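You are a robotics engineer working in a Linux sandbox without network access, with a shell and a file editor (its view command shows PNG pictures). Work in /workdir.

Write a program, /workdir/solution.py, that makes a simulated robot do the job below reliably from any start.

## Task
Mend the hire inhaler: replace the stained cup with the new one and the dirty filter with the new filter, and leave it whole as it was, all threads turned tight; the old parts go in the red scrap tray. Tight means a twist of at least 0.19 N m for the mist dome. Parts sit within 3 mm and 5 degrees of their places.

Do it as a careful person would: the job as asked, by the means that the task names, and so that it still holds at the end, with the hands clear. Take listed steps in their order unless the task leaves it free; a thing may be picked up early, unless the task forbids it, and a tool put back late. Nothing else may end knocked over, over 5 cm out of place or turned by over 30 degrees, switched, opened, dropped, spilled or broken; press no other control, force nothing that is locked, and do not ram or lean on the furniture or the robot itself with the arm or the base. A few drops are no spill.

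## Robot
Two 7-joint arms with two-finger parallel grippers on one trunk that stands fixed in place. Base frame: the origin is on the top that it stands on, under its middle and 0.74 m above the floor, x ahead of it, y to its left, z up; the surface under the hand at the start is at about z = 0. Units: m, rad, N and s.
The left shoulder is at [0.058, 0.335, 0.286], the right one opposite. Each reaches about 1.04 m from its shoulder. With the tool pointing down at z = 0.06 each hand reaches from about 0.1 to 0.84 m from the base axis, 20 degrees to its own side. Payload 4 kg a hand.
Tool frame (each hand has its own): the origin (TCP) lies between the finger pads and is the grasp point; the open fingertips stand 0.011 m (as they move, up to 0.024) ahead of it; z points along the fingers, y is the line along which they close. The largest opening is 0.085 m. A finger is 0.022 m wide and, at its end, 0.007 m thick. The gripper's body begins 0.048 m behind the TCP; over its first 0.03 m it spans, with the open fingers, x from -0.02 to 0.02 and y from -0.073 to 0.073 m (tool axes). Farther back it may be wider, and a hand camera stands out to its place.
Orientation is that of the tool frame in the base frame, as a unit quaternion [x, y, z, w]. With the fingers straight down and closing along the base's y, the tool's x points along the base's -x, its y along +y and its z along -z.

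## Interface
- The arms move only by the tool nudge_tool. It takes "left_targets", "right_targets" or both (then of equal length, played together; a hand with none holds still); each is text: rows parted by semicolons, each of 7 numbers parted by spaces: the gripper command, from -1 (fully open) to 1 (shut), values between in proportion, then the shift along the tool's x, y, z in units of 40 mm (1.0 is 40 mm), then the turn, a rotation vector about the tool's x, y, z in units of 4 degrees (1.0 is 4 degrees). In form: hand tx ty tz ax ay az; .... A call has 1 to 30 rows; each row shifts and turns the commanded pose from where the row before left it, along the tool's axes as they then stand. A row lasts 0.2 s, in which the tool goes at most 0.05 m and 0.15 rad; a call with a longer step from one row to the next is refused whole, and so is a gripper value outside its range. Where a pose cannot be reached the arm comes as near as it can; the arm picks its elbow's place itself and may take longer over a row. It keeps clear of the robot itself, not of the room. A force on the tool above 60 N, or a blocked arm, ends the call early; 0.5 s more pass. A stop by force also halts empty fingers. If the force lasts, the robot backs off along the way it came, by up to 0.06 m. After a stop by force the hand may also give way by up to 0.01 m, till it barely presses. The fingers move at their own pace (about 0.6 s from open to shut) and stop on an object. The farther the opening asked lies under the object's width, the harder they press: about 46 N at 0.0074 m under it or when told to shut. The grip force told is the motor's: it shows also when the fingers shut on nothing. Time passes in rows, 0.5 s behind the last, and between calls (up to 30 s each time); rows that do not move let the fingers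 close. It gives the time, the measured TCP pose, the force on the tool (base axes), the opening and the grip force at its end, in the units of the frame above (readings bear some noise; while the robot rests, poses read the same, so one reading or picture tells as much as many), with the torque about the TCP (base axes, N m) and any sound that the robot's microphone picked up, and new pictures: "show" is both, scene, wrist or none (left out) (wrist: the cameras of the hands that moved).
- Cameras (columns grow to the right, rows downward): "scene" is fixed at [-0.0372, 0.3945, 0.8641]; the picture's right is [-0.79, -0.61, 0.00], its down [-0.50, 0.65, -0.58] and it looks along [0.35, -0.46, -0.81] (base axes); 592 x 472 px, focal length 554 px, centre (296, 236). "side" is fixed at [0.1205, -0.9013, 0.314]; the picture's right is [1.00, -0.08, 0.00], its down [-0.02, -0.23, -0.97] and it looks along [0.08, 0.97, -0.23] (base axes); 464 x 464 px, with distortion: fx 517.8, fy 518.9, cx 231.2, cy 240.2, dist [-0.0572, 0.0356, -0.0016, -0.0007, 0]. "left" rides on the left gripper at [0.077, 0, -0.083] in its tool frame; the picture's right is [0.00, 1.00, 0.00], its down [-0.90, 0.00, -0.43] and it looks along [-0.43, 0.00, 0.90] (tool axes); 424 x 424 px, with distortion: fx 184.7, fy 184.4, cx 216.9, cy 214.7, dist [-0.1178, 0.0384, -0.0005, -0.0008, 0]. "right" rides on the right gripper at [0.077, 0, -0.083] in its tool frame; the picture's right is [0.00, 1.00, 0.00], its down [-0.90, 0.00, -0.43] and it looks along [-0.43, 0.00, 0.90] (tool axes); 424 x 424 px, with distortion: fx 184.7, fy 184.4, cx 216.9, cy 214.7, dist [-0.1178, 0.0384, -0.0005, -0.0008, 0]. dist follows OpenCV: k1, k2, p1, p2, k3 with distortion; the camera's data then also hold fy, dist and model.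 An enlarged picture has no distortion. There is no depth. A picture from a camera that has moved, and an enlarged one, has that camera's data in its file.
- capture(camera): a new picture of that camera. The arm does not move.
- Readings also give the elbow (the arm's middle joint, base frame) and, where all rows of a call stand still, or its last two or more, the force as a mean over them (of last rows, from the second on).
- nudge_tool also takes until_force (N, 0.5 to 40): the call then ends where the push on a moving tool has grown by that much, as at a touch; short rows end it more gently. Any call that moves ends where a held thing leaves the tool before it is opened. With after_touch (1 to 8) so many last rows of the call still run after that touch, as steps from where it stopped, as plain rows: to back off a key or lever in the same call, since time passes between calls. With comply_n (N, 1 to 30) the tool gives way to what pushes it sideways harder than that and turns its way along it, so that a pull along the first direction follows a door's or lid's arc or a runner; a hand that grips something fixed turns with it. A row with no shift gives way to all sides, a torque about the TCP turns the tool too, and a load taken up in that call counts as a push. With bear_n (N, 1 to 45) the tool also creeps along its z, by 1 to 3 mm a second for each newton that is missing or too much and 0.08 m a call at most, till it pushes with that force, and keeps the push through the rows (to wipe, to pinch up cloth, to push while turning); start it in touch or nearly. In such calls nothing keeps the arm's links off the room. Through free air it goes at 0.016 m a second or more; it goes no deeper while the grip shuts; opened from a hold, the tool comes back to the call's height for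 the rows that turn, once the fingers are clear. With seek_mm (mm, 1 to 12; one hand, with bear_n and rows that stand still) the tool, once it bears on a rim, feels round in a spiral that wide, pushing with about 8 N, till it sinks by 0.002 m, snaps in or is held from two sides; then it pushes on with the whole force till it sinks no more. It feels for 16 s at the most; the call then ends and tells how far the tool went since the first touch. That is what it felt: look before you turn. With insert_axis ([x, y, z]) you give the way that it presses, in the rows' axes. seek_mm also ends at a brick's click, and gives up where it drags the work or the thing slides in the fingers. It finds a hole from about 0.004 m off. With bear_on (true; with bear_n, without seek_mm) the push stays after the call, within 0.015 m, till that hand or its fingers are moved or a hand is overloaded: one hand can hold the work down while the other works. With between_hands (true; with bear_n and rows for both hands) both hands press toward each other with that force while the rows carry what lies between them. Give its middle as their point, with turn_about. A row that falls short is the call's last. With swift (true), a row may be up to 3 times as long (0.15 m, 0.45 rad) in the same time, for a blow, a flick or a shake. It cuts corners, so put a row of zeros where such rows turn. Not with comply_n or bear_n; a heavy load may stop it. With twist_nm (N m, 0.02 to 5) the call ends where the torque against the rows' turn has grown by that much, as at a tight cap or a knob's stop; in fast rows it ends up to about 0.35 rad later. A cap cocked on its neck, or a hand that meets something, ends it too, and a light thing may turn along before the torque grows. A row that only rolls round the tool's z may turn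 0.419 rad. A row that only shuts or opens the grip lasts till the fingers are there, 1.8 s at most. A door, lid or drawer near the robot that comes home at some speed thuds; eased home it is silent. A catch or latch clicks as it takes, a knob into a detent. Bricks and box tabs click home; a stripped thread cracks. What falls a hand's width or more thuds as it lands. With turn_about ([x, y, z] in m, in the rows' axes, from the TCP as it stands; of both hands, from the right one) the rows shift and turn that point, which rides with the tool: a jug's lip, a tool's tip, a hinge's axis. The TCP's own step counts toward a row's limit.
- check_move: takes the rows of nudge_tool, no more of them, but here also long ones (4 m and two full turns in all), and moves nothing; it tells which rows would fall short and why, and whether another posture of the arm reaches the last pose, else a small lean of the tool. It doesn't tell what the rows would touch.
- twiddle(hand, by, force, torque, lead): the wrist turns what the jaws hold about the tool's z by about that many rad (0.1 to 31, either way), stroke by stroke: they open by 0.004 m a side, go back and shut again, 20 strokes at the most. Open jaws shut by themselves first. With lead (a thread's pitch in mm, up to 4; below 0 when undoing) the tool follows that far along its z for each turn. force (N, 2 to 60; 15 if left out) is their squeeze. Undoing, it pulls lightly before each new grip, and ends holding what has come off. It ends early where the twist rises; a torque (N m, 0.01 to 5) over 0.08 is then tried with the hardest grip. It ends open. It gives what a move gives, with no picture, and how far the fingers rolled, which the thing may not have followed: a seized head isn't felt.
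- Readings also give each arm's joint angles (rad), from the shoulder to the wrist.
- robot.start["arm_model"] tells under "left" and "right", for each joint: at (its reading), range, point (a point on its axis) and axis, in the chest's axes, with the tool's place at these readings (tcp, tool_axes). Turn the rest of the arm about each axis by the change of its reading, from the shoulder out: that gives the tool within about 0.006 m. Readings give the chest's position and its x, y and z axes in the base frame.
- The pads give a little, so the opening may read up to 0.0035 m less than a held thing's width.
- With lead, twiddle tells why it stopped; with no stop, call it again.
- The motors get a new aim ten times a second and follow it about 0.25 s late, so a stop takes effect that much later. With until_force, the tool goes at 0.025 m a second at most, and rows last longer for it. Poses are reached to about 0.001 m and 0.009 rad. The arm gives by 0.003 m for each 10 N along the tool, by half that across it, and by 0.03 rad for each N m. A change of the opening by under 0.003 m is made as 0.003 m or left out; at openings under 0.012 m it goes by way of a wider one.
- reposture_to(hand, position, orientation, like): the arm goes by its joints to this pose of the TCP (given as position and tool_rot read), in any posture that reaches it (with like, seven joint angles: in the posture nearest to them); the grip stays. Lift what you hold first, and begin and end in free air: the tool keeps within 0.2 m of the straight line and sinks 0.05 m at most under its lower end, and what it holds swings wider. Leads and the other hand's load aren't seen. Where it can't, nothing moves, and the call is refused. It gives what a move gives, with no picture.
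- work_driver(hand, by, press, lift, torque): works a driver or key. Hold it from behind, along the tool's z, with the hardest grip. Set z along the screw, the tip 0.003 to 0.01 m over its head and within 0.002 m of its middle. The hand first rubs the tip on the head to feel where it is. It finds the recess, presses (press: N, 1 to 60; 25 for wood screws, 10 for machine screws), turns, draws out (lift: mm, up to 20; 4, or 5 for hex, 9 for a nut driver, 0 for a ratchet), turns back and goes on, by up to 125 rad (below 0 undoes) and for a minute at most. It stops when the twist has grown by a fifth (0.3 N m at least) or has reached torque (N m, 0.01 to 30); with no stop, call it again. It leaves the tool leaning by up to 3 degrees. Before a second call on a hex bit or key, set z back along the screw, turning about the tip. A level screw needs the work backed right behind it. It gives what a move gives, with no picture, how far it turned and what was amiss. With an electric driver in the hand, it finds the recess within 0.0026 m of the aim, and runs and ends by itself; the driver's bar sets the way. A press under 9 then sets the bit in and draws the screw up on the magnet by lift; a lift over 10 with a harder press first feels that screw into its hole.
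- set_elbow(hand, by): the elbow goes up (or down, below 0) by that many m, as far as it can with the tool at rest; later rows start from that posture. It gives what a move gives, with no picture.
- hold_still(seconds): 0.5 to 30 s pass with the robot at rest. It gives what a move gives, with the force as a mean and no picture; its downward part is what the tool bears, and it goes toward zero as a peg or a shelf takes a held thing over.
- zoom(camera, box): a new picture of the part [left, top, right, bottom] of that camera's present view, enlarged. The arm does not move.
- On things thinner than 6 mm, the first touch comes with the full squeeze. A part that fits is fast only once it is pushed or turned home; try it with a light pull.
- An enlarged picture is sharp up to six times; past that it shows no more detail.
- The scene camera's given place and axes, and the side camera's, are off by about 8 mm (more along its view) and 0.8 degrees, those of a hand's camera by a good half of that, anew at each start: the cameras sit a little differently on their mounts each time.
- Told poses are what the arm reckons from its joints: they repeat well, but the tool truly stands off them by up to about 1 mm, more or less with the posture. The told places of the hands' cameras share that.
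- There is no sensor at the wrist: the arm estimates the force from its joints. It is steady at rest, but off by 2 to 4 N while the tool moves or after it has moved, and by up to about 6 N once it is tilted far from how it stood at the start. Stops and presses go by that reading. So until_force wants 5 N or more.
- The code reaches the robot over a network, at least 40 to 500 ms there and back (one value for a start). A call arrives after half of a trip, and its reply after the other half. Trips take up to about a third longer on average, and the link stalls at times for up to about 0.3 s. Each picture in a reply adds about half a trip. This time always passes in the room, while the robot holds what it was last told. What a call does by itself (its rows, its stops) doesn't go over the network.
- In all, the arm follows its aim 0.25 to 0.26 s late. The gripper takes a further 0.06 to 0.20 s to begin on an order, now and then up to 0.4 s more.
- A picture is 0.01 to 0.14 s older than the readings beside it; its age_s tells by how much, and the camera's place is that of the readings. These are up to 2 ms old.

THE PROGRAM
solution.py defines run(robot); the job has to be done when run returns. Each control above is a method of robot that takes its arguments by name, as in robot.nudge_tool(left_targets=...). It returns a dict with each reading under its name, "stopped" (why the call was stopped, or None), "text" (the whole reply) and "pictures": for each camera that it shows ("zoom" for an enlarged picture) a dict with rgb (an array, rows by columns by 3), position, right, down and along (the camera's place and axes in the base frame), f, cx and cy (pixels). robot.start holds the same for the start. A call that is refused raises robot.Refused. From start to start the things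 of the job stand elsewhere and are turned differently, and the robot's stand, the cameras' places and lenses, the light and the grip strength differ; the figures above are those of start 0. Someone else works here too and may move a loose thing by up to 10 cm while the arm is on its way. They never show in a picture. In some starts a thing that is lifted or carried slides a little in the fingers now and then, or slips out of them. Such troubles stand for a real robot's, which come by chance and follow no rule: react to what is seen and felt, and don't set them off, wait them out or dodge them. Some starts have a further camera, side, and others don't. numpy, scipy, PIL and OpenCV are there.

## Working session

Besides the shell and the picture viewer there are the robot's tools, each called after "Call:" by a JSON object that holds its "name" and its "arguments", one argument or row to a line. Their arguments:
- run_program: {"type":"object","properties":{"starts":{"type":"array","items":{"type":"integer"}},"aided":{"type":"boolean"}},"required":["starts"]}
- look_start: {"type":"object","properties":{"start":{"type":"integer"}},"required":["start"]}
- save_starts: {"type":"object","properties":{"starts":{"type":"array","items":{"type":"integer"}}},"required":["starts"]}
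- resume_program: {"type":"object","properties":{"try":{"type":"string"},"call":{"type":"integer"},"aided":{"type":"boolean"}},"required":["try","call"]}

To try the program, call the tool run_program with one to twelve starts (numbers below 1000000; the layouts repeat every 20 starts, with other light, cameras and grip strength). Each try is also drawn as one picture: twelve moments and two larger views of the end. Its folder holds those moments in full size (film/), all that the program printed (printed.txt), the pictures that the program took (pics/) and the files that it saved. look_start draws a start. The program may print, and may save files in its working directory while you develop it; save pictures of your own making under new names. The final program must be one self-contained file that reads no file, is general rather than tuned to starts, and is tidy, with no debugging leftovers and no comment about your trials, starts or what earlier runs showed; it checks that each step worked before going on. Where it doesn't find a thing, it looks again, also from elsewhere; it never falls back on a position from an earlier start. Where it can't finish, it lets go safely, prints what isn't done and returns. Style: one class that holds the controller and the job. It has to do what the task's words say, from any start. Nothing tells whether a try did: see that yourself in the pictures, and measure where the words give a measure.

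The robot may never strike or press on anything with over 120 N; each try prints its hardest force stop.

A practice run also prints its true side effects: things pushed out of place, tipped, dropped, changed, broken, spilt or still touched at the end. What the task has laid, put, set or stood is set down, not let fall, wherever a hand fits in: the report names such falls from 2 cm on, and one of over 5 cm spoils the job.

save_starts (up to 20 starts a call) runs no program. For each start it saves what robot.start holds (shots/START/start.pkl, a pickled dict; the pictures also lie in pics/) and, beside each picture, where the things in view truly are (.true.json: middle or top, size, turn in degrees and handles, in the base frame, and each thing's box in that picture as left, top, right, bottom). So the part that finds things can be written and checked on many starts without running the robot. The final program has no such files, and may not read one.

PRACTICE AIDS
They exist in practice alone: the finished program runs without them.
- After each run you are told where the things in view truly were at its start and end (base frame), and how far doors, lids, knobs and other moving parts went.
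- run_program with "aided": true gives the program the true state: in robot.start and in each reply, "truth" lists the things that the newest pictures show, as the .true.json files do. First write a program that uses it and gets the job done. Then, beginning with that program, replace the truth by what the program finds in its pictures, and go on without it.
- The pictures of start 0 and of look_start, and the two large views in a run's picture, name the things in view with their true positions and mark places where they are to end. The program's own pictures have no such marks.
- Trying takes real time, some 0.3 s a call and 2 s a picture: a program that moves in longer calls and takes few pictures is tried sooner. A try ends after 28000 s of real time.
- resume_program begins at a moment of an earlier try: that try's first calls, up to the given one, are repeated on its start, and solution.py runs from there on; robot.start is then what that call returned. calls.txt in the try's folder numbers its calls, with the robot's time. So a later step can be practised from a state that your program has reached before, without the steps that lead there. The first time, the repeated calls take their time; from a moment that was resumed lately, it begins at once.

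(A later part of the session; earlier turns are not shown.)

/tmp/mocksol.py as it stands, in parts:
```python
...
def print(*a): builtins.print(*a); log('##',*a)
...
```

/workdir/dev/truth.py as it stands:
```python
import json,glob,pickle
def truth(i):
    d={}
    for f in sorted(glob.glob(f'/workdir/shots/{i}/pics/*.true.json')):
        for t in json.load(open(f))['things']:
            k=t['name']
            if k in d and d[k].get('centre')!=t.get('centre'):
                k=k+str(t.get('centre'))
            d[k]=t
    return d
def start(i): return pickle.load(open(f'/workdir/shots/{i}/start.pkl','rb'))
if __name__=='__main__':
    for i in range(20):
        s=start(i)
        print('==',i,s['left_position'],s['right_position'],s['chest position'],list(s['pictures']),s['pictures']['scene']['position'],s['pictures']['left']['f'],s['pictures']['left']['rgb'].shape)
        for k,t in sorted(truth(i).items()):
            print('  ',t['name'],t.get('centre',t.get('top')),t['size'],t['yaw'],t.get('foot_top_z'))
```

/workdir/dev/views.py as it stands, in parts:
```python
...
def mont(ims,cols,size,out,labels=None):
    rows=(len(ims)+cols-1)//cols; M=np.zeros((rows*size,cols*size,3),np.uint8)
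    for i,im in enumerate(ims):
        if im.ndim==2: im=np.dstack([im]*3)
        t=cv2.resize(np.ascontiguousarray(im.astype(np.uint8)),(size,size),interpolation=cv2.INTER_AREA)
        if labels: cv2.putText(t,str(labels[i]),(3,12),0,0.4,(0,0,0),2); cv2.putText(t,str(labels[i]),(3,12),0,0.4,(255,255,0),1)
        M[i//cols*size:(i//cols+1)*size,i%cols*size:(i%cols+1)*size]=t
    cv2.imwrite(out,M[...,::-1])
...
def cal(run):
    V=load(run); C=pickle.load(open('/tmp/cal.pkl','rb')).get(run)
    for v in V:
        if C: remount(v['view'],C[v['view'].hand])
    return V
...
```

```bash
cd /workdir && cat src/d_looking.py src/f_job.py
```

```text
    # ---- Looking ----

    def lens(self, hand, picture):
        """A picture's camera, with its place corrected by what is known of how it sits on its mount."""
        told = np.array(picture["position"]), np.column_stack([picture["right"], picture["down"], picture["along"]])
        view = Record(hand=hand, told=told, rgb=picture["rgb"], dist=picture.get("dist", np.zeros(5)),
                      centre=np.array([picture["cx"], picture["cy"]]), focal=np.array([picture["f"], picture.get("fy", picture["f"])]),
                      tcp=self.tcp(hand), tool=self.axes(hand), opening=self.opening(hand), load=self.held[hand])
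        return remount(view, self.mount_error[hand])

    def picture(self, hand, points=None, margin=0.0):
        """A picture from the hand's camera: the whole of it, or the part round some points enlarged."""
        if points is None:
            return self.lens(hand, self.call("capture", camera=hand)["pictures"][hand])
        start = self.robot.start
        first = self.lens(hand, start["pictures"][hand])
        points = (np.atleast_2d(points)[:, None] + margin * rim(UP, 8)).reshape(-1, 3)
        as_at_start = Rotation.from_quat(start[hand + "_tool_rot"]).apply((points - self.tcp(hand)) @ self.axes(hand))
        pixels = project(first, start[hand + "_position"] + as_at_start)
        whole = np.array(first.rgb.shape[1::-1])
        size = int(np.clip(np.ptp(pixels, axis=0).max(), whole.min() / 6, whole.min()))
        corner = np.clip((pixels.min(0) + pixels.max(0) - size) / 2, 0, whole - size).astype(int)
        return self.lens(hand, self.call("zoom", camera=hand, box=[*corner.tolist(), *(corner + size).tolist()])["pictures"]["zoom"])

    def vantage(self, hand, point, axes, slope=0.0):
        """The place from which the camera sees a point best, as near as there is room for and that far from the vertical."""
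        slants, distances = pairs(np.radians(np.arange(-12.0, 29.0, 4.0)), np.arange(0.13, 0.45, 0.02))
        rays = np.column_stack([-np.sin(slants), 0 * slants, np.cos(slants)])
        tcps = point - (CAMERA_AT + distances[:, None] * rays) @ axes.T
        turned = np.broadcast_to(axes, (len(tcps), 3, 3))
        sight = self.gap(hand, point - np.linspace(0.04, 0.12, 9)[:, None, None] * rays @ axes.T).min(0)
        cost = (distances + 0.2 * abs(slants + yaw_and_lean(axes)[1] - slope) + 10 * np.maximum(0.015 - sight, 0)
                + 30 * np.maximum(0.015 - self.own_clearance(hand, tcps, turned), 0)
                + 20 * np.maximum(0.03 - elbow_up(hand, tcps, turned).room, 0))
        return Record(cost=cost.min(), tcp=tcps[cost.argmin()], axes=axes)

    def peer(self, hand, point, axes, margin):
        """A close view of a point from above."""
        self.travel(hand, self.vantage(hand, point, axes).tcp, axes)
        return self.picture(hand, point, margin)

    def walk_round(self, hand, point, margin):
        """Close, slanting views of a point from three sides."""
        self.withdraw(OTHER[hand])
        self.asked[hand], views = WIDEST, []
        for side in bearing_of(hand, point) + np.array([-2.0, 0.0, 2.0]):
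            options = tool_axes(*pairs(side + np.array([0, -0.3, 0.3, -0.6, 0.6]), [0.25, 0.0, -0.25]))
            best = min((self.vantage(hand, point + 0.02 * UP, axes, 0.6) for axes in options), key=lambda place: round(place.cost, 2))
            self.travel(hand, best.tcp, best.axes)
            views.append(self.picture(hand, point, margin))
        return views

    def overlook(self, hand):
        """Pictures of the table from several places high above it."""
        self.withdraw(OTHER[hand])
        views = []
        for x, y in ((0.45, 0.33), (0.62, 0.1), (0.36, 0.06), (0.16, -0.16)):
            eye = np.array([x, y * SIDE[hand], 0.41])
            axes = tool_axes(bearing_of(hand, eye), -0.2)
            self.travel(hand, eye - axes @ CAMERA_AT, axes)
            self.set_jaws(hand, WIDEST) if self.asked[hand] < WIDEST else None
            views.append(self.picture(hand))
        return views

    def circle_inhaler(self, hand):
        """Pictures of the cap and the mouthpiece from all sides."""
        tops = [self.parts[name].foot + BUILD[name].height * UP for name in (CAP, DOME)]
        above = np.append(np.mean(tops, axis=0)[:2], 0.19)
        bearing, views = bearing_of(hand, above), []
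        sideways = 0.05 * heading(self.inhaler.yaw)
        for shift, roll in ((sideways + 0.07 * UP, -1.2), (0, -2.3), (0, -0.8), (0, 0.8), (0, 2.3), (0.07 * UP - sideways, 1.2)):
            self.travel(hand, above + shift, tool_axes(bearing + roll, 0.0))
            views.append(self.picture(hand, tops, 0.035))
        return views

    # ---- Handling parts ----

    def seat_of(self, name):
        return to_base(self.inhaler, BUILD[name].seat)

    def free_spots(self, hand, near):
        """Places on the bare table with room round them, the handiest first."""
        xs, ys = pairs(np.arange(0.08, 0.56, 0.02), np.arange(-0.36, 0.37, 0.02))
        spots = np.column_stack([xs, ys, 0 * xs])
        room = elbow_up(hand, spots + 0.03 * UP, tool_axes(bearing_of(hand, spots), 0.0)).room
        space = np.min([self.gap(hand, spots + 0.02 * UP, ("other arm", "table")), self.gap(hand, spots + 0.15 * UP, ("other arm",)) - 0.02], axis=0)
        cost = length(spots - near) + 10 * np.maximum(0.085 - space, 0) + 2 * np.maximum(0.25 - room, 0)
        return spots[cost.argsort()[:40:4]]

    def tray_spots(self, hand, name):
        """Places on the tray's floor that keep clear of its walls and of what lies in it."""
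        alongs, acrosses = pairs([-0.025, 0.025, -0.042, 0.042], [0, -0.02, 0.02])
        spots = to_base(self.tray, np.column_stack([alongs, acrosses, 0 * alongs + TRAY_FLOOR]))
        return spots[self.gap(hand, spots + 0.01 * UP, (name, "other arm", "table")) > BUILD[name].height / 2 + 0.006]

    def best_placing(self, hand, load, spots, erect=True, ignore=()):
        best = Record(cost=np.inf)
        for rank, spot in enumerate(spots):
            if 0.1 * rank < best.cost:
                tcps, axes = placings(load, spot, erect)
                costs = 0.1 * rank + self.awkwardness(hand, tcps, axes, roomy(load.name), (load.name, *ignore))
                costs += 6 * (1 - axes[0, 2] @ load.axis) * erect
                if costs.min() < best.cost:
                    best = Record(cost=costs.min(), spot=spot, tcp=tcps[costs.argmin()], axes=axes[costs.argmin()])
        return best

    def best_grip(self, name, placing, most_lean, deep=False):
        """The handiest hand and pose for taking a part, given how it could then be placed."""
        part, best = self.parts[name], Record(cost=np.inf)
        tcps, axes, leans = grips(part, most_lean, deep)
        for hand in HANDS:
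            costs = self.awkwardness(hand, tcps, axes, roomy(name), (name, "seats") if name in self.seated else (name,))
            costs += 0.4 * self.resting(hand)
            tried = set()
            for index in costs.argsort():
                load = in_tool(part, tcps[index], axes[index])
                kind = leans[index], np.sign(round(load.axis[0] + np.sin(leans[index])))
                if costs[index] < best.cost and kind not in tried:
                    tried.add(kind)
                    cost = costs[index] + placing(hand, load).cost
                    if cost < best.cost:
                        best = Record(cost=cost, hand=hand, axes=axes[index], offset=tcps[index] - part.foot)
        return best

    def aim_at(self, name, choose):
        """Looks closely at a part from the pose that `choose` picks, till it lies as that pose assumes."""
        for _ in range(6):
            if name not in self.parts:
                self.search(name)
            grip, assumed = choose(), self.parts[name]
            if grip.cost == np.inf:
                raise RuntimeError(f"neither hand can get at the {name}")
            self.withdraw(OTHER[grip.hand])
            self.asked[grip.hand] = roomy(name)
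            part = self.examine(grip.hand, name, grip.axes)
            if part and length(part.foot - assumed.foot) < 0.006 and length(part.axis - assumed.axis) < 0.1:
                return grip
        raise RuntimeError(f"the {name} doesn't stay where it was seen")

    def grasp(self, name, grip):
        hand, part, build = grip.hand, self.parts[name], BUILD[name]
        tcp = part.foot + grip.offset
        top = load_balls(part)[:, 2].max()
        hover = np.append(tcp[:2], top + 0.031)
        self.travel(hand, hover + 0.015 * UP, grip.axes)
        self.move(hand, hover, grip.axes)
        if not self.still_there(hand, part):
            del self.parts[name]
            raise RuntimeError(f"the {name} has been moved")
        if self.lower(hand, tcp[2]) > 0.004:
            del self.parts[name]
            raise RuntimeError(f"the fingers met something beside the {name}")
        self.set_jaws(hand, build.shut)
        del self.parts[name]
        if self.empty(hand) or abs(self.opening(hand) - 2 * build.radius) > 0.006:
            raise RuntimeError(f"the fingers missed the {name}")
        self.held[hand] = in_tool(part, self.tcp(hand), self.axes(hand))

    def lift(self, hand):
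        """Raises a grasped part just clear of its seat, or of what it stood on."""
        name = self.held[hand].name
        depth = BUILD[name].mouth - BUILD[name].seat[2] if name in self.seated else 0.0
        self.seated.discard(name)
        self.rise(hand, depth + 0.012, 0.005)

    def release(self, hand):
        load, self.held[hand] = self.held[hand], None
        part = self.parts[load.name] = in_room(load, self.tcp(hand), self.axes(hand))
        self.set_jaws(hand, roomy(load.name))
        self.rise(hand, load_balls(part)[:, 2].max() + 0.042 - self.tcp(hand)[2], 0.012)

    def set_down(self, hand, placing):
        if placing.cost == np.inf:
            raise RuntimeError(f"there is no room to set the {self.held[hand].name} down")
        self.travel(hand, placing.tcp + 0.04 * UP, placing.axes)
        self.move(hand, placing.tcp + 0.032 * UP, placing.axes)
        if self.lower(hand, placing.tcp[2] - 0.004, 6) > 0.014:
            raise RuntimeError(f"something is in the way of the {self.held[hand].name}")
        self.release(hand)

    def park(self, hand):
        """Stands what the hand holds on a bare place of the table."""
        spots = list(self.free_spots(hand, self.tcp(hand)))
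        while spots:
            placing = self.best_placing(hand, self.held[hand], spots)
            if placing.cost == np.inf:
                break
            if self.is_bare(hand, placing):
                self.measure_load(hand)
                return self.set_down(hand, self.best_placing(hand, self.held[hand], [placing.spot]))
            spots = [spot for spot in spots if length(spot - placing.spot) > 0.05]
        raise RuntimeError(f"there is no bare place for the {self.held[hand].name}")

    def stand_free(self, name):
        """Moves a part that is hard to get at into the open, and turns it toward upright if it has fallen."""
        spots = {hand: self.free_spots(hand, self.parts[name].foot) for hand in HANDS}
        grip = self.aim_at(name, lambda: self.best_grip(name, lambda hand, load: self.best_placing(hand, load, spots[hand]), 60, True))
        self.grasp(name, grip)
        self.lift(grip.hand)
        self.park(grip.hand)

    def seat_placing(self, hand, load):
        covered = {DOME: NEW_CUP, CAP: NEW_FILTER}.get(load.name)
        return self.best_placing(hand, load, [self.seat_of(load.name)], ignore=("seats", covered))

    def take_for_seat(self, name):
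        """Picks a part up in such a way that it can go into its seat, and tells with which hand."""
        def choose():
            return self.best_grip(name, self.seat_placing, 0 if name == DOME else 15)

        for _ in range(4):
            if name not in self.parts:
                self.search(name)
            if upright(self.parts[name]) and choose().cost < np.inf:
                grip = self.aim_at(name, choose)
                if upright(self.parts[name]):
                    self.grasp(name, grip)
                    return grip.hand
            self.stand_free(name)
        raise RuntimeError(f"the {name} can't be stood upright")

    def insert(self, hand, proud):
        """Lowers the held part into its seat, till it stands at most that much above its place."""
        name = self.held[hand].name
        build = BUILD[name]
        for miss in ((0, 0), (0, 0), (0.0015, 0), (-0.0015, 0), (0, 0.0015), (0, -0.0015)):
            placing = self.seat_placing(hand, self.held[hand])
            if placing.cost < np.inf:
                self.measure_seat(hand, name, placing.axes)
                self.measure_load(hand)
                placing = self.seat_placing(hand, self.held[hand])
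            if placing.cost == np.inf:
                raise RuntimeError(f"the hand can't bring the {name} to its seat")
            tcp = placing.tcp + placing.axes[:, :2] @ miss * [1, 1, 0]
            self.travel(hand, tcp + (build.mouth - build.seat[2] + 0.012) * UP, placing.axes)
            for above in (0.007, 0.003):
                self.move(hand, tcp + (build.mouth - build.seat[2] + above) * UP, placing.axes)
            if self.measure_load(hand) > 0.001:
                continue
            if self.lower(hand, tcp[2] - 0.001, 9) < proud + 0.001:
                self.seated.add(name)
                return
            self.rise(hand, tcp[2] + build.mouth - build.seat[2] + 0.012 - self.tcp(hand)[2], 0.005)
        raise RuntimeError(f"the {name} doesn't go into its seat")

    # ---- The dome's thread ----

    def free_rolls(self, hand, tcp):
        """The widest range of yaws through which the upright hand can roll about the dome."""
        yaws = bearing_of(hand, tcp) + np.linspace(-2.65, 2.65, 54)
        costs = self.awkwardness(hand, np.tile(tcp, (len(yaws), 1)), tool_axes(yaws, 0.0), roomy(DOME), (DOME, OLD_CUP, NEW_CUP, "seats"))
        runs, count = ndimage.label(costs < np.inf)
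        if not count:
            return np.zeros(2)
        return yaws[runs == np.bincount(runs)[1:].argmax() + 1][[0, -1]]

    def yaw(self, hand):
        bearing = bearing_of(hand, self.tcp(hand))
        return bearing + wrap(yaw_and_lean(self.axes(hand))[0] - bearing)

    def roll(self, hand, by, step, climb=0.0, **options):
        """Rolls the hand about its own axis, anticlockwise as seen from above."""
        tcp, axes = self.aim[hand]
        count = int(abs(by) / step) + 1
        shares = np.arange(1, count + 1)[:, None] / count
        turned = axes @ Rotation.from_rotvec(-by * shares * UP).as_matrix()
        return self.follow(hand, tcp - climb * shares * axes[:, 2], turned, **options)

    def screw(self, hand, by, step, **options):
        """Turns the dome, taking a new grip where the wrist runs out. Tells whether it went the whole way."""
        first, last = self.free_rolls(hand, self.tcp(hand))[::int(np.sign(by))]
        if abs(last - first) < 0.5:
            raise RuntimeError("the hand has no room to turn the dome")
        while abs(by) > 0.02:
            if (last - self.yaw(hand)) * np.sign(by) < min(abs(by), 0.3):
                load, self.held[hand] = self.held[hand], None
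                height = self.tcp(hand)[2]
                self.relax(hand)
                self.set_jaws(hand, roomy(DOME))
                self.roll(hand, first - self.yaw(hand), 0.35)
                for _ in range(2):
                    self.move(hand, np.append(self.seat_of(DOME)[:2], height), tool_axes(first, 0.0))
                self.set_jaws(hand, BUILD[DOME].shut)
                self.held[hand] = load
            stroke = np.sign(by) * min(abs(by), abs(last - self.yaw(hand)))
            if not self.roll(hand, stroke, step, stroke * THREAD_LEAD, **options):
                return False
            by -= stroke
        return True

    def relax(self, hand):
        """Takes off the push that is left after bearing down."""
        push = self.force(hand)[2]
        if push > 5:
            self.rise(hand, push * GIVE, 0.002)
            self.reckon(hand)

    def dome_grip(self):
        part, best = self.parts[DOME], Record(cost=np.inf)
        offset = (BUILD[DOME].tips + tip_reach(2 * BUILD[DOME].radius)) * UP
        for hand in HANDS:
            first, last = self.free_rolls(hand, part.foot + offset)
            room = elbow_up(hand, part.foot + offset, tool_axes((first + last) / 2, 0.0)).room
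            cost = 5.3 - (last - first) + 3 * max(0.3 - room, 0) + 0.4 * self.resting(hand)
            if last - first > 0.5 and cost < best.cost:
                best = Record(cost=cost, hand=hand, axes=tool_axes(first, 0.0), offset=offset)
        return best

    def take_dome_off(self):
        if DOME not in self.parts:
            self.search(DOME)
        if DOME not in self.seated:
            return self.clear_away(DOME)
        grip = self.aim_at(DOME, self.dome_grip)
        hand = grip.hand
        self.grasp(DOME, grip)
        self.stay(hand, 4, bear_n=12)
        self.screw(hand, 0.5, 0.05, bear_n=12)
        self.relax(hand)
        for stroke in (4.8, 5.3, 1.5, 3.0):
            self.screw(hand, stroke, 0.25)
            if self.gives_way(hand, 7):
                self.lift(hand)
                return self.park(hand)
            self.ease(hand)
        raise RuntimeError("the mist dome doesn't come off its thread")

    def put_dome_on(self):
        hand = self.take_for_seat(DOME)
        idle = self.twist(hand)
        if DOME not in self.seated:
            self.lift(hand)
            self.insert(hand, 0.008)
            self.stay(hand, 4, bear_n=8)
            self.screw(hand, 1.0 - THREAD_ANGLE, 0.2, bear_n=10, twist_nm=0.7)
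        self.screw(hand, -THREAD_ANGLE, 0.04, bear_n=12, twist_nm=0.6)
        for _ in range(5):
            self.roll(hand, -0.02, 0.011, bear_n=12)
            twist = self.twist(hand)
            if twist > idle + 3 * TIGHT:
                break
        self.relax(hand)
        self.release(hand)
        twist -= max(idle, self.twist(hand))
        print(f"The mist dome took a twist of {twist:.2f} N m.")
        if twist < 2 * TIGHT:
            raise RuntimeError("the mist dome isn't tight")
        self.check_seated(hand, DOME)

    # ---- The filter cap's push fit ----

    def pulling_poses(self):
        """Poses that lean apart: the hand on the cap's side grips the cap, the other presses the inhaler down."""
        cap, outward = self.parts[CAP], heading(np.float64(self.inhaler.yaw))
        hand = "left" if outward[1] > 0 else "right"
        tcps, axes, _ = grips(cap, 15)
        costs = self.awkwardness(hand, tcps, axes, roomy(CAP), (CAP, "seats", "inhaler"))
        press_axes = tool_axes(*pairs(YAWS, np.radians(np.arange(-35.0, 36.0, 5.0))))
        press_axes = press_axes[press_axes[:, :, 2] @ outward > 0.25]
        press_tcps = self.pressing_place(press_axes)
        press_costs = self.awkwardness(OTHER[hand], press_tcps, press_axes, 0.0, ("inhaler",))
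        balls, press_balls = hand_balls(2 * BUILD[CAP].radius), hand_balls(0.0)
        pressing = press_tcps[:, None] + np.einsum("nij,bj->nbi", press_axes, press_balls[:, :3])
        best = Record(cost=np.inf)
        for index in np.flatnonzero((costs < np.inf) & (axes[:, :, 2] @ outward < -0.05)):
            pulling = tcps[index] + balls[:, :3] @ axes[index].T
            apart = (length(pressing[:, :, None] - pulling) - press_balls[:, 3:] - balls[:, 3]).min((1, 2))
            both = np.where(apart > 0.006, costs[index] + press_costs + 200 * np.maximum(0.014 - apart, 0), np.inf)
            if both.min() < best.cost:
                best = Record(cost=both.min(), hand=hand, axes=axes[index], offset=tcps[index] - cap.foot, press_axes=press_axes[both.argmin()])
        return best

    def pressing_place(self, axes):
        return to_base(self.inhaler, HOLD_AT) + 0.005 * UP - tip_reach(0.0) * axes[..., 2]

    def take_cap_off(self):
        if CAP not in self.parts:
            self.search(CAP)
        if CAP not in self.seated:
            return self.clear_away(CAP)
        grip = self.aim_at(CAP, self.pulling_poses)
        hand, helper = grip.hand, OTHER[grip.hand]
        self.grasp(CAP, grip)
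        press = self.pressing_place(grip.press_axes)
        aside = press + 0.06 * UP - 0.06 * heading(np.float64(self.inhaler.yaw))
        self.set_jaws(helper, 0.0)
        self.travel(helper, aside, grip.press_axes)
        try:
            if not self.move(helper, press + 0.025 * UP, grip.press_axes) or abs(self.lower(helper, press[2] - 0.008) - 0.008) > 0.006:
                raise RuntimeError("the second hand doesn't get to the inhaler's top")
            self.stay(helper, 6, bear_n=35, bear_on=True, insert_axis=(-UP @ self.axes(helper)).tolist())
            self.pull(hand)
            self.lift(hand)
        finally:
            self.rise(helper, 0.035, 0.01)
            self.reckon(helper)
            self.move(helper, aside, grip.press_axes)
            self.withdraw(helper)
        self.park(hand)

    def pull(self, hand):
        start = self.tcp(hand)[2]
        for force in range(10, 56, 5):
            self.move(hand, np.append(self.aim[hand][0][:2], start + force * GIVE), step=0.001)
            if self.tcp(hand)[2] > start + 0.002 and self.force(hand)[2] > -6:
                return
        raise RuntimeError("the filter cap doesn't come off")

    def put_cap_on(self):
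        hand = self.take_for_seat(CAP)
        if CAP not in self.seated:
            self.lift(hand)
            self.insert(hand, 0.004)
        self.release(hand)
        axes = tool_axes(self.yaw(hand), 0.0)
        top = self.seat_of(CAP) + (BUILD[CAP].height + tip_reach(0.0)) * UP
        self.set_jaws(hand, 0.0)
        self.move(hand, top + 0.01 * UP, axes)
        self.lower(hand, top[2] - 0.003)
        for force in (30, 45):
            self.stay(hand, 8, bear_n=force)
            if self.sounds[-1:] == ["snap"]:
                break
        self.relax(hand)
        self.rise(hand, 0.02)
        self.check_seated(hand, CAP)
        if self.sounds[-1:] != ["snap"]:
            raise RuntimeError("the filter cap hasn't snapped home")

    # ---- The job ----

    def clear_away(self, name):
        """Moves a part that has fallen on the inhaler, or close beside it, out of the way."""
        if box_gap(to_local(self.inhaler, middle(self.parts[name]))[:2], BODY_HALF[:2]) < 0:
            self.stand_free(name)

    def in_tray(self, name):
        return box_gap(to_local(self.tray, middle(self.parts[name]))[:2], TRAY_HALF[:2]) < -BUILD[name].radius

    def scrap(self, name):
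        if name not in self.parts:
            self.search(name)
        if self.in_tray(name):
            return

        def placing(hand, load):
            return self.best_placing(hand, load, self.tray_spots(hand, name), erect=False)

        grip = self.aim_at(name, lambda: self.best_grip(name, placing, 30, name not in self.seated))
        hand = grip.hand
        self.grasp(name, grip)
        self.lift(hand)
        self.measure_tray(hand, placing(hand, self.held[hand]))
        self.measure_load(hand)
        self.set_down(hand, placing(hand, self.held[hand]))
        if not self.examine(hand, name, self.aim[hand][1]) or not self.in_tray(name):
            raise RuntimeError(f"the {name} isn't in the tray")

    def fit(self, name):
        hand = self.take_for_seat(name)
        self.lift(hand)
        self.insert(hand, 0.003)
        self.release(hand)
        self.check_seated(hand, name)

    def check_seated(self, hand, name):
        part = self.examine(hand, name, self.aim[hand][1])
        if not part or not upright(part) or length(part.foot - self.seat_of(name)) > 0.003:
            raise RuntimeError(f"the {name} doesn't sit in its place")

    def let_go(self):
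        """Leaves a part that is in its seat there, stands any other on the table, and frees the hands."""
        for hand in HANDS:
            load = self.held[hand]
            if load and load.name not in self.seated:
                self.park(hand)
            elif load:
                self.ease(hand)
                self.release(hand)
            elif self.tcp(hand)[2] < 0.15:
                self.set_jaws(hand, min(self.opening(hand) + 0.008, WIDEST))
                self.rise(hand, 0.07, 0.01)

    def attempt(self, step, times):
        for _ in range(times):
            try:
                step()
                return True
            except RuntimeError as trouble:
                print(f"Trouble: {trouble}.")
                if step != self.let_go:
                    self.attempt(self.let_go, 2)
        return False

    def mend(self):
        steps = [("finding the inhaler, the tray and the new parts", self.survey),
                 ("taking the mist dome off", self.take_dome_off),
                 ("putting the stained cup in the tray", lambda: self.scrap(OLD_CUP)),
                 ("taking the filter cap off", self.take_cap_off),
                 ("fitting the new cup", lambda: self.fit(NEW_CUP)),
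                 ("screwing the mist dome on", self.put_dome_on),
                 ("putting the dirty filter in the tray", lambda: self.scrap(OLD_FILTER)),
                 ("fitting the new filter", lambda: self.fit(NEW_FILTER)),
                 ("pressing the filter cap on", self.put_cap_on)]
        while steps and self.attempt(steps[0][1], 6):
            steps.pop(0)
        for hand in HANDS:
            self.attempt(lambda: self.withdraw(hand), 2)
        print("Not done: " + "; ".join(words for words, _ in steps) + "." if steps else "The inhaler is mended.")
```

```bash
cd /workdir && cat dev/log.py dev/aid.py dev/views.py dev/t_cal.py dev/short.sh dev/mock.sh
```

```text
np.set_printoptions(precision=4,suppress=True,linewidth=200)
import time,pickle,copy,traceback,builtins
LOG=open('log.txt','w')
def log(*a): builtins.print(*a,file=LOG,flush=True)
def print(*a): builtins.print(*a); log('##',*a)
class Logged(InhalerMender):
    def __init__(s,robot):
        super().__init__(robot); s.truth={}; s.take(robot.start); s.t0=time.time(); s.n=0; s.views=[]; s.fresh=[]
    def take(s,r):
        if r.get('pictures'):
            s.fresh=[t['name'] for t in r.get('truth') or []]
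            for t in r.get('truth') or []:
                if t['name']!='leaflet' or np.hypot(*t['centre'][:2])<0.78: s.truth[t['name']]=t
    def call(s,control,**a):
        s.n+=1
        r=super().call(control,**a); s.take(r)
        h=a.get('hand') or ('left' if 'left_targets' in a else 'right' if 'right_targets' in a else None)
        extra=[l for l in r['text'].split('\n') if not l.startswith(('t:','left_','right_','chest')) and 'joints allow' not in l]
        who='/'.join(f.name for f in traceback.extract_stack()[:-1] if f.name in dir(InhalerMender) and f.name not in('mend','attempt','follow','move','call','stay'))
        if control=='check_move':
            if 'fall short' in r['text']: log(s.n,'   check',who,extra)
        elif h:
            y,l=np.degrees(yaw_and_lean(s.axes(h)))
            o={k:v for k,v in a.items() if not k.endswith('targets') and k not in('hand','position','orientation','like','insert_axis')}
            log(f"{s.n} {who} t={r['t']:.0f} {h[0]} p={s.tcp(h)} y={y:.1f} l={l:.1f} F={r[h+'_ft_force']} T={r[h+'_torque']} o={s.opening(h)} gf={r[h+'_gripper_force']} q={np.round(r[h+'_joint angles'],1).tolist()} {o or ''} {extra or ''}")
        return r
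    def picture(s,hand,points=None,margin=0.0):
        v=super().picture(hand,points,margin)
        who='/'.join(f.name for f in traceback.extract_stack()[:-1] if f.name in dir(s) and f.name not in('mend','attempt'))
        v.index=len(s.views)
        s.views.append(copy.deepcopy(dict(view=v,who=who,n=s.n,points=points,truth={k:s.truth[k] for k in s.truth},fresh=s.fresh,parts=s.parts,seated=s.seated,inhaler=s.inhaler,tray=s.tray,about=getattr(s,'about',None))))
        log(s.n,'   picture',len(s.views)-1,who)
        return v
    def finish(s):
        pickle.dump(s.views,open('views.pkl','wb')); print('REAL',round(time.time()-s.t0),'CPU',round(time.process_time()))


class Aided(Logged):
    def frame(s,n): return Record(at=np.array([*s.truth[n]['centre'][:2],0.]),yaw=np.radians(s.truth[n]['yaw']))
    def clutter_gap(s,points):
        side,back,up=np.moveaxis(to_local(s.clutter,points),-1,0); L=np.radians(28)
        before=up*np.sin(L)-back*np.cos(L)
        profile=np.max([before,up-0.265,back-0.193],axis=0); beside=abs(side)-0.21
        return np.where(beside>0,np.hypot(beside,np.maximum(profile,0)),np.maximum(profile,beside))-0.004
    def part(s,n):
        t=s.truth[n]; log('   truth',t)
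        if t['tilt']>10: s.round(n); raise SystemError('fallen '+str(t))
        if n in s.parts and length(s.parts[n].foot[:2]-t['centre'][:2])>0.005: print('MOVED',n,s.parts[n].foot,t['centre'])
        p=s.parts[n]=Record(name=n,foot=np.array([*t['centre'][:2],t['foot_top_z'][0]]),axis=UP)
        d=p.foot-s.seat_of(n)
        (s.seated.add if length(d[:2])<0.005 and d[2]<0.008 else s.seated.discard)(n)
        return p
    def survey(s):
        for h in HANDS: s.unfold(h)
        for h in HANDS:
            s.overlook(h)
            s.inhaler,s.tray,s.clutter=s.frame('hire inhaler'),s.frame('scrap tray'),s.frame('leaflet')
            s.clutter.at=to_base(s.clutter,np.array([0,-0.0965,0]))
            for n in BUILD:
                if n in s.truth: s.part(n)
            s.parts[OLD_FILTER]=Record(name=OLD_FILTER,foot=s.seat_of(OLD_FILTER),axis=UP)
            s.circle_inhaler(h)
        for n in (NEW_CUP,NEW_FILTER): s.round(n)
    def round(s,n):
        s.about=n; c=np.array(s.truth[n]['centre']); h=min(HANDS,key=lambda h:abs(length((c-SHOULDER[h])[:2])-0.46))
        s.walk_round(h,c,0.06)
    def search(s,n):
        s.about=n
        s.overlook('right' if s.resting('left') else 'left'); s.inhaler=s.frame('hire inhaler'); s.part(n)
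    def examine(s,h,n,axes):
        s.about=n; p=s.parts[n]
        s.peer(h,p.foot+BUILD[n].height*p.axis,axes,BUILD[n].radius+0.025)
        s.call('capture',camera=h)
        s.inhaler=s.frame('hire inhaler'); s.tray=s.frame('scrap tray')
        return s.part(n)
    def still_there(s,h,part):
        s.picture(h,[part.foot,part.foot+BUILD[part.name].height*part.axis],BUILD[part.name].radius+0.015)
        return length(np.array(s.truth[part.name]['centre'][:2])-part.foot[:2])<0.004
    def lift(s,h):
        s.measure_load(h); super().lift(h)
    def measure_load(s,h):
        l=s.held[h]; s.about=l.name; p=in_room(l,s.tcp(h),s.axes(h))
        s.picture(h,[p.foot,p.foot+BUILD[l.name].height*p.axis],BUILD[l.name].radius+0.01)
        t=s.truth[l.name]; c=p.foot+(0.028 if l.name==DOME else BUILD[l.name].height/2)*p.axis
        d=(np.array(t['centre'])-c)@s.axes(h); log('   inhand',l.name,d,t['tilt'])
        if length(d)>0.002:
            print('SLID',l.name,d,t['tilt']); s.held[h]=Record(name=l.name,foot=l.foot+d*[1,0,1],axis=l.axis); return length(d*[1,0,1])
        return 0
    def measure_seat(s,h,n,axes):
        s.about=n
        s.peer(h,np.append(s.seat_of(n)[:2],BUILD[n].rim),axes,0.045); s.inhaler=s.frame('hire inhaler'); log('   truth',s.truth['hire inhaler'])
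    def measure_tray(s,h,placing):
        s.peer(h,placing.spot+0.04*UP,placing.axes,0.15); s.tray=s.frame('scrap tray')
    def is_bare(s,h,placing):
        s.peer(h,placing.spot+0.02*UP,placing.axes,0.07); return True
def run(robot):
    s=Aided(robot)
    try: s.mend()
    except Exception: print(traceback.format_exc()[-200:]); log(traceback.format_exc())
    s.finish()
import sys,pickle,glob,numpy as np,cv2
def load(run): return pickle.load(open(glob.glob(f'/workdir/runs/{run}/views.pkl')[0],'rb'))
def mont(ims,cols,size,out,labels=None):
    rows=(len(ims)+cols-1)//cols; M=np.zeros((rows*size,cols*size,3),np.uint8)
    for i,im in enumerate(ims):
        if im.ndim==2: im=np.dstack([im]*3)
        t=cv2.resize(np.ascontiguousarray(im.astype(np.uint8)),(size,size),interpolation=cv2.INTER_AREA)
        if labels: cv2.putText(t,str(labels[i]),(3,12),0,0.4,(0,0,0),2); cv2.putText(t,str(labels[i]),(3,12),0,0.4,(255,255,0),1)
        M[i//cols*size:(i//cols+1)*size,i%cols*size:(i%cols+1)*size]=t
    cv2.imwrite(out,M[...,::-1])
import os
def lib():
    src=''.join(open(f).read() for f in sorted(glob.glob('/workdir/src/*.py')))
    open(f'/tmp/lib_{os.getpid()}.py','w').write(src); sys.path.insert(0,'/tmp')
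    m=__import__(f'lib_{os.getpid()}'); np.set_printoptions(precision=2,suppress=True,linewidth=200)
    return {k:v for k,v in vars(m).items() if not k.startswith('__')}
globals().update(lib())
RUNS=[os.path.basename(os.path.dirname(f)) for f in sorted(glob.glob('/workdir/runs/02[0-2]_*/views.pkl'))]
def true_part(v,n):
    t=v['truth'][n]; return Record(name=n,foot=np.array([*t['centre'][:2],t['foot_top_z'][0]]),axis=UP)
def draw(view,parts,im=None,col=(255,0,255)):
    im=view.rgb.copy() if im is None else im
    for p in parts:
        m,s=outline(BUILD[p.name],p.foot[None],p.axis[None],view.position)
        for q in project(view,m[0][length(s[0])>0]): cv2.circle(im,tuple((q*8).round().astype(int).tolist()),10,col,-1,cv2.LINE_AA,3)
    return im
def cal(run):
    V=load(run); C=pickle.load(open('/tmp/cal.pkl','rb')).get(run)
    for v in V:
        if C: remount(v['view'],C[v['view'].hand])
    return V
def inhaler(v):
    t=v['truth']['hire inhaler']; return Record(at=np.array([*t['centre'][:2],0.]),yaw=np.radians(t['yaw']))
from views import *
import time
from multiprocessing import Pool
def one(run):
    V=load(run); out={}
    for h in HANDS:
        vs=[v for v in V if 'circle' in v['who'] and v['view'].hand==h][:6]; S=[]; M=[]; t0=time.time()
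        true=[true_part(vs[0],n) for n in (CAP,DOME)]
        for v in vs:
            row=[]
            for p in true:
                f=fit([v['view']],[p],0.016); top=f.foot+BUILD[p.name].height*UP; c=v['view'].position; H=p.foot[2]+BUILD[p.name].height
                row.append(c+(top-c)*(H-c[2])/(top[2]-c[2])); M.append(f.match)
            S.append(row)
        e,xy,m=mount_error([v['view'] for v in vs],S); out[h]=e
        print(run[-2:],h[0],e[:3]*1e3,np.degrees(e[3:]),((xy-[p.foot[:2] for p in true])*1e3).ravel(),'miss',round(np.median(m)*1e3,2),round(m.max()*1e3,2),'match',np.reshape(M,(6,2)).min(0),round(length(xy[0]-xy[1])*1e3,1),round(time.time()-t0),flush=True)
    return run,out
pickle.dump(dict(Pool(2).map(one,RUNS)),open('/tmp/cal.pkl','wb'))
#!/bin/bash
W=400 /workdir/dev/pr.sh "$@" | grep -v ' picture ' | sed -e 's/ gf=[-0-9.]*//' -e 's/ q=\[[^]]*\]//' -e 's/, /,/g' -e "s/'//g" | cut -c1-${C:-200}
#!/bin/bash
cd /workdir
python3 dev/mock.py 1 3 0 2 4 5 6 7 8 9 > /tmp/m1.txt 2>&1 &
sleep 2; python3 dev/mock.py 10 11 12 13 14 15 16 17 18 19 > /tmp/m2.txt 2>&1; wait
cat /tmp/m1.txt /tmp/m2.txt | grep -v tightened | uniq | tr '\n' ' ' | sed 's/== /\n/g' | cut -c1-300
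```

```bash
cd /workdir && nproc && free -g && cat dev/mock.py dev/t_fit.py && ls runs && ls runs/022_start78 runs/022_start78/pics | head -60
```

```text
2
               total        used        free      shared  buff/cache   available
Mem:               3           0           2           0           0           3
Swap:              0           0           0
# kinematic mock: exercises planning on all layouts
import sys,time,os; sys.path[:0]=['/workdir','/workdir/dev']; os.chdir('/tmp')
import glob
src=''.join(open(f).read() for f in sorted(glob.glob('/workdir/src/*.py'))+['/workdir/dev/log.py','/workdir/dev/aid.py'])
open('/tmp/mocksol.py','w').write(src); sys.path.insert(0,'/tmp')
from mocksol import *
from truth import truth,start
class Rob:
    class Refused(Exception): pass
    def __init__(r,i):
        r.start=start(i); r.T=truth(i); r.t=0
        r.p={h:np.array(r.start[h+'_position']) for h in HANDS}; r.R={h:Rotation.from_quat(r.start[h+'_tool_rot']).as_matrix() for h in HANDS}
        r.o={h:0.085 for h in HANDS}; r.h={h:None for h in HANDS}; r.minroom=9
        inh=Record(at=np.array([*r.T['hire inhaler']['centre'][:2],0.]),yaw=np.radians(r.T['hire inhaler']['yaw']))
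        for n in (DOME,CAP,OLD_CUP,OLD_FILTER): r.put(n,to_base(inh,BUILD[n].seat))
        for n,p in((NEW_CUP,[0.2,0.2,0]),(NEW_FILTER,[0.25,0.3,0])):
            if n not in r.T: r.put(n,p)
    def put(r,n,f): r.T[n]=dict(name=n,centre=[f[0],f[1],f[2]+(0.028 if n==DOME else BUILD[n].height/2)],foot_top_z=[f[2],0],tilt=0)
    def rep(r,stopped=None):
        d=dict(stopped=stopped,text='',t=r.t)
        for h in HANDS:
            a=elbow_up(h,r.p[h],r.R[h])
            d.update({h+'_position':r.p[h].tolist(),h+'_tool_rot':Rotation.from_matrix(r.R[h]).as_quat(),h+'_ft_force':[0,0,0],h+'_torque':[0,0,0],h+'_opening':r.o[h],h+'_gripper_force':0,h+'_joint angles':a.joints,h+'_elbow':a.elbow})
        return d
    def nudge_tool(r,**a):
        h='left' if 'left_targets' in a else 'right'; r.t+=0.8
        for row in a[h+'_targets'].split(';'):
            v=np.array(row.split(),float); r.t+=0.2
            assert length(v[1:4])*0.04<=0.05 and (length(v[4:])*np.radians(4)<=0.15 or (length(v[4:6])<1e-3 and abs(v[6])<6)),row
            r.p[h]=r.p[h]+r.R[h]@v[1:4]*0.04; r.R[h]=r.R[h]@Rotation.from_rotvec(v[4:]*4,degrees=True).as_matrix()
            o=(1-v[0])/2*0.085
            if r.h[h] and o>r.o[h]:
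                n=r.h[h][0]; f=r.p[h]+r.R[h]@r.h[h][1]; f[2]=BUILD[n].seat[2] if f[2]>0.03 else 0; r.put(n,f); r.h[h]=None
            if not r.h[h]:
                for n in BUILD:
                    t=r.T[n]; f=np.array([*t['centre'][:2],t['foot_top_z'][0]])
                    if o<2*BUILD[n].radius<r.o[h] and length((f-r.p[h])[:2])<0.02 and r.p[h][2]-f[2]<0.055 and not r.h[h]:
                        r.h[h]=n,(f-r.p[h])@r.R[h]; r.o[h]=2*BUILD[n].radius
            if r.h[h]: r.put(r.h[h][0],r.p[h]+r.R[h]@r.h[h][1])
            else: r.o[h]=o
            if o==0 and not r.h[h] and r.p[h][2]<0.077: r.p[h][2]=0.077; return r.rep('force')
        d=r.rep()
        if a.get('bear_n',0)>=30: d['text']='heard: snap'
        if a.get('bear_n')==12: d[h+'_torque']=[0,0,0.7]
        return d
    def check_move(r,**a): return dict(text='ok')
    def set_elbow(r,**a): return r.rep()
    def reposture_to(r,hand,position,orientation,like):
        r.p[hand]=np.array(position); r.R[hand]=Rotation.from_quat(orientation).as_matrix(); return r.rep()
    def capture(r,camera): return dict(text='',pictures={camera:r.start['pictures'][camera]},truth=list(r.T.values()))
    def zoom(r,camera,box): return dict(text='',pictures={'zoom':r.start['pictures'][camera]},truth=list(r.T.values()))
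if __name__=='__main__':
  for i in map(int,sys.argv[1:]):
    r=Rob(i)
    lf=min((t for t in r.T.values() if t['name']=='leaflet'),key=lambda t:abs(t['centre'][1]))
    r.T={k:t for k,t in r.T.items() if t['name']!='leaflet'}; r.T['leaflet']=lf
    s=Aided(r); t0=time.time(); print('==',i); s.mend(); print('robot',round(r.t),'cpu',round(time.time()-t0))
from views import *
from multiprocessing import Pool
def one(run):
    out=[]
    for i,v in enumerate(cal(run)):
        w=v['who']; n=v['about']; view=v['view']
        if w.endswith('measure_seat/peer'):
            m=BUILD[n].seat; p=Record(name=m,foot=to_base(inhaler(v),BUILD[m].at),axis=UP); f=fit([view],[p],0.012,0,UP)
            out.append((('seat',n),run[-2:],i,(f.foot-p.foot)*1e3,f.match))
        if w.endswith(('examine/peer','still_there')) and v['truth'][n]['tilt']<3:
            p=true_part(v,n); g=v['parts'][n]; f=fit([view],[Record(name=n,foot=np.append(g.foot[:2],p.foot[2]),axis=UP)],0.012,0,UP)
            out.append(((w.split('/')[-1][:5],n) if length((g.foot-p.foot)[:2])<0.01 else ('gone',n),run[-2:],i,(f.foot-p.foot)*1e3,f.match))
        if w.endswith('measure_load'):
            g=in_room(view.load,view.tcp,view.tool); f=fit([view],[g],0.008,0.2,view.tool[:,1]); t=v['truth'][n]
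            c=f.foot+(0.028 if n==DOME else BUILD[n].height/2)*f.axis; d=(c-t['centre'])@view.tool*1e3; d[1]=np.degrees(f.axis@heading(yaw_and_lean(view.tool)[0]))
            out.append((('hand',n),run[-2:],i,d,f.match))
    return out
R=sum(Pool(2).map(one,RUNS,1),[]); pickle.dump(R,open('/tmp/fit.pkl','wb'))
for k in sorted({r[0] for r in R}):
    L=[r for r in R if r[0]==k]; E=np.array([r[3] for r in L]); M=np.array([r[4] for r in L]); w=L[length(E).argmax()]
    print(k,len(L),'mean',E.mean(0),'sd',E.std(0),'match',np.percentile(M,[0,10,50]),'worst',w[1:3],w[3])
002_start3
003_start7
004_start7
005_start7
006_start7
007_start7
008_start0
009_start0
010_start1
010_start16
010_start7
011_start7
012_start1
012_start16
012_start7
013_start7
014_start7
015_start7
016_start7
017_start7
018_start7
019_start7
020_start21
020_start23
021_start29
021_start41
021_start43
021_start50
022_start60
022_start62
022_start63
022_start64
022_start65
022_start66
022_start68
022_start71
022_start72
022_start73
022_start75
022_start78
runs/022_start78:
calls.txt
film
film.png
log.txt
pics
printed.txt
solution.py
views.pkl

runs/022_start78/pics:
000_left.json
000_left.png
000_right.json
000_right.png
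000_scene.json
000_scene.png
000_side.json
000_side.png
011_left.json
011_left.png
015_left.json
015_left.png
018_left.json
018_left.png
022_left.json
022_left.png
025_zoom.json
025_zoom.png
029_zoom.json
029_zoom.png
032_zoom.json
032_zoom.png
036_zoom.json
036_zoom.png
039_zoom.json
039_zoom.png
043_zoom.json
043_zoom.png
049_right.json
049_right.png
053_right.json
053_right.png
056_right.json
056_right.png
060_right.json
060_right.png
063_zoom.json
063_zoom.png
067_zoom.json
067_zoom.png
070_zoom.json
070_zoom.png
074_zoom.json
074_zoom.png
077_zoom.json
077_zoom.png
081_zoom.json
081_zoom.png
086_zoom.json
```

```bash
cd /workdir/dev && cat > t.py <<'EOF'
from views import *
V=cal('022_start78')
for i,v in enumerate(V): print(i,v['who'],v['view'].hand[0],v['about'],v['view'].rgb.shape, end=' | ')
ims=[];L=[]
for r in ('022_start78','021_start43','022_start64'):
    V=cal(r)
    vs=[v for v in V if 'overlook' in v['who']][:8]
    ims+=[v['view'].rgb for v in vs]; L+=[r[-2:]+v['view'].hand for v in vs]
mont(ims[:16],4,424,'/tmp/a.png',L)
print(V[0]['truth'])
EOF
OMP_NUM_THREADS=1 python3 t.py
```

```text
0 survey/overlook l None (424, 424, 3) | 1 survey/overlook l None (424, 424, 3) | 2 survey/overlook l None (424, 424, 3) | 3 survey/overlook l None (424, 424, 3) | 4 survey/circle_inhaler l None (424, 424, 3) | 5 survey/circle_inhaler l None (424, 424, 3) | 6 survey/circle_inhaler l None (424, 424, 3) | 7 survey/circle_inhaler l None (424, 424, 3) | 8 survey/circle_inhaler l None (424, 424, 3) | 9 survey/circle_inhaler l None (424, 424, 3) | 10 survey/overlook r None (424, 424, 3) | 11 survey/overlook r None (424, 424, 3) | 12 survey/overlook r None (424, 424, 3) | 13 survey/overlook r None (424, 424, 3) | 14 survey/circle_inhaler r None (424, 424, 3) | 15 survey/circle_inhaler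 r None (424, 424, 3) | 16 survey/circle_inhaler r None (424, 424, 3) | 17 survey/circle_inhaler r None (424, 424, 3) | 18 survey/circle_inhaler r None (424, 424, 3) | 19 survey/circle_inhaler r None (424, 424, 3) | 20 survey/round/walk_round r new cup (424, 424, 3) | 21 survey/round/walk_round r new cup (424, 424, 3) | 22 survey/round/walk_round r new cup (424, 424, 3) | 23 survey/round/walk_round r new filter (424, 424, 3) | 24 survey/round/walk_round r new filter (424, 424, 3) | 25 survey/round/walk_round r new filter (424, 424, 3) | 26 take_dome_off/aim_at/examine/peer r mist dome (424, 424, 3) | 27 take_dome_off/grasp/still_there r mist dome (424, 424, 3) | 28 take_dome_off/lift/measure_load r mist dome (424, 424, 3) | 29 take_dome_off/park/is_bare/peer r mist dome (424, 424, 3) | 30 take_dome_off/park/measure_load r mist dome (424, 424, 3) | 31 scrap/aim_at/examine/peer r stained cup (424, 424, 3) | 32 scrap/grasp/still_there r stained cup (424, 424, 3) | 33 scrap/lift/measure_load r stained cup (424, 424, 3) | 34 scrap/measure_tray/peer r stained cup (424, 424, 3) | 35 scrap/measure_load r stained cup (424, 424, 3) | 36 scrap/examine/peer r stained cup (424, 424, 3) | 37 take_cap_off/aim_at/examine/peer r filter cap (424, 424, 3) | 38 take_cap_off/grasp/still_there r filter cap (424, 424, 3) | 39 take_cap_off/lift/measure_load r filter cap (424, 424, 3) | 40 take_cap_off/park/is_bare/peer r filter cap (424, 424, 3) | 41 take_cap_off/park/measure_load r filter cap (424, 424, 3) | 42 fit/take_for_seat/aim_at/examine/peer r new cup (424, 424, 3) | 43 fit/take_for_seat/aim_at/examine/peer r new cup (424, 424, 3) | 44 fit/take_for_seat/grasp/still_there r new cup (424, 424, 3) | 45 fit/lift/measure_load r new cup (424, 424, 3) | 46 fit/insert/measure_seat/peer r new cup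 (424, 424, 3) | 47 fit/insert/measure_load r new cup (424, 424, 3) | 48 fit/insert/measure_load r new cup (424, 424, 3) | 49 fit/take_for_seat/search/overlook r new cup (424, 424, 3) | 50 fit/take_for_seat/search/overlook r new cup (424, 424, 3) | 51 fit/take_for_seat/search/overlook r new cup (424, 424, 3) | 52 fit/take_for_seat/search/overlook r new cup (424, 424, 3) | 53 fit/take_for_seat/aim_at/examine/peer r new cup (424, 424, 3) | 54 fit/take_for_seat/grasp/still_there r new cup (424, 424, 3) | 55 fit/lift/measure_load r new cup (424, 424, 3) | 56 fit/insert/measure_seat/peer r new cup (424, 424, 3) | 57 fit/insert/measure_load r new cup (424, 424, 3) | 58 fit/insert/measure_load r new cup (424, 424, 3) | 59 fit/check_seated/examine/peer r new cup (424, 424, 3) | 60 put_dome_on/take_for_seat/aim_at/examine/peer r mist dome (424, 424, 3) | 61 put_dome_on/take_for_seat/grasp/still_there r mist dome (424, 424, 3) | 62 put_dome_on/lift/measure_load r mist dome (424, 424, 3) | 63 put_dome_on/take_for_seat/search/overlook r mist dome (424, 424, 3) | 64 put_dome_on/take_for_seat/search/overlook r mist dome (424, 424, 3) | 65 put_dome_on/take_for_seat/search/overlook r mist dome (424, 424, 3) | 66 put_dome_on/take_for_seat/search/overlook r mist dome (424, 424, 3) | 67 put_dome_on/take_for_seat/search/part/round/walk_round r mist dome (424, 424, 3) | 68 put_dome_on/take_for_seat/search/part/round/walk_round r mist dome (424, 424, 3) | 69 put_dome_on/take_for_seat/search/part/round/walk_round r mist dome (424, 424, 3) | {'new cup': {'name': 'new cup', 'centre': [0.409, 0.071, 0.019], 'size': [0.036, 0.036, 0.038], 'yaw': -156.0, 'tilt': 0, 'foot_top_z': [0.0, 0.038]}, 'new filter': {'name': 'new filter', 'centre': [0.156, 0.012, 0.014], 'size': [0.017, 0.017, 0.028], 'yaw':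 79.0, 'tilt': 0, 'foot_top_z': [0.0, 0.028]}, 'mist dome': {'name': 'mist dome', 'centre': [0.304, 0.099, 0.09], 'size': [0.057, 0.057, 0.056], 'yaw': -81.0, 'tilt': 0, 'foot_top_z': [0.062, 0.118]}, 'mouthpiece': {'name': 'mouthpiece', 'centre': [0.304, 0.099, 0.126], 'size': [0.029, 0.029, 0.04], 'yaw': -81.0, 'tilt': 0, 'foot_top_z': [0.106, 0.146]}, 'filter cap': {'name': 'filter cap', 'centre': [0.32, -0.004, 0.071], 'size': [0.034, 0.034, 0.031], 'yaw': -81.0, 'tilt': 0, 'foot_top_z': [0.055, 0.086]}, 'stained cup': {'name': 'stained cup', 'centre': [0.304, 0.099, 0.071], 'size': [0.036, 0.036, 0.038], 'yaw': -81.0, 'tilt': 0, 'foot_top_z': [0.052, 0.09]}, 'red scrap tray': {'name': 'red scrap tray', 'top': [0.333, -0.277, 0.004], 'size': [0.138, 0.098], 'yaw': -114.0}, 'leaflet': {'name': 'leaflet', 'centre': [0.533, 0.15, 0.133], 'size': [0.42, 0.193, 0.265], 'yaw': -81.0, 'tilt': 0, 'foot_top_z': [0.0, 0.265]}, 'scrap tray': {'name': 'scrap tray', 'centre': [0.333, -0.277, 0.014], 'size': [0.15, 0.11, 0.028], 'yaw': -114.0, 'tilt': 0, 'foot_top_z': [0.0, 0.028]}, 'sea salt spray box': {'name': 'sea salt spray box', 'centre': [0.506, 0.591, 0.075], 'size': [0.053, 0.038, 0.15], 'yaw': -78.0, 'tilt': 0, 'foot_top_z': [0.0, 0.15]}, 'wash bottle': {'name': 'wash bottle', 'centre': [0.641, -0.35, 0.105], 'size': [0.103, 0.074, 0.209], 'yaw': -106.0, 'tilt': 0, 'foot_top_z': [0.0, 0.209]}, 'hire inhaler': {'name': 'hire inhaler', 'centre': [0.306, 0.054, 0.037], 'size': [0.21, 0.13, 0.074], 'yaw': -81.0, 'tilt': 0, 'foot_top_z': [0.0, 0.074]}, 'box of nitrile gloves': {'name': 'box of nitrile gloves', 'centre': [0.682, -0.672, 0.033], 'size': [0.215, 0.122, 0.066], 'yaw': -77.0, 'tilt': 0, 'foot_top_z': [0.0, 0.066]}}
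```

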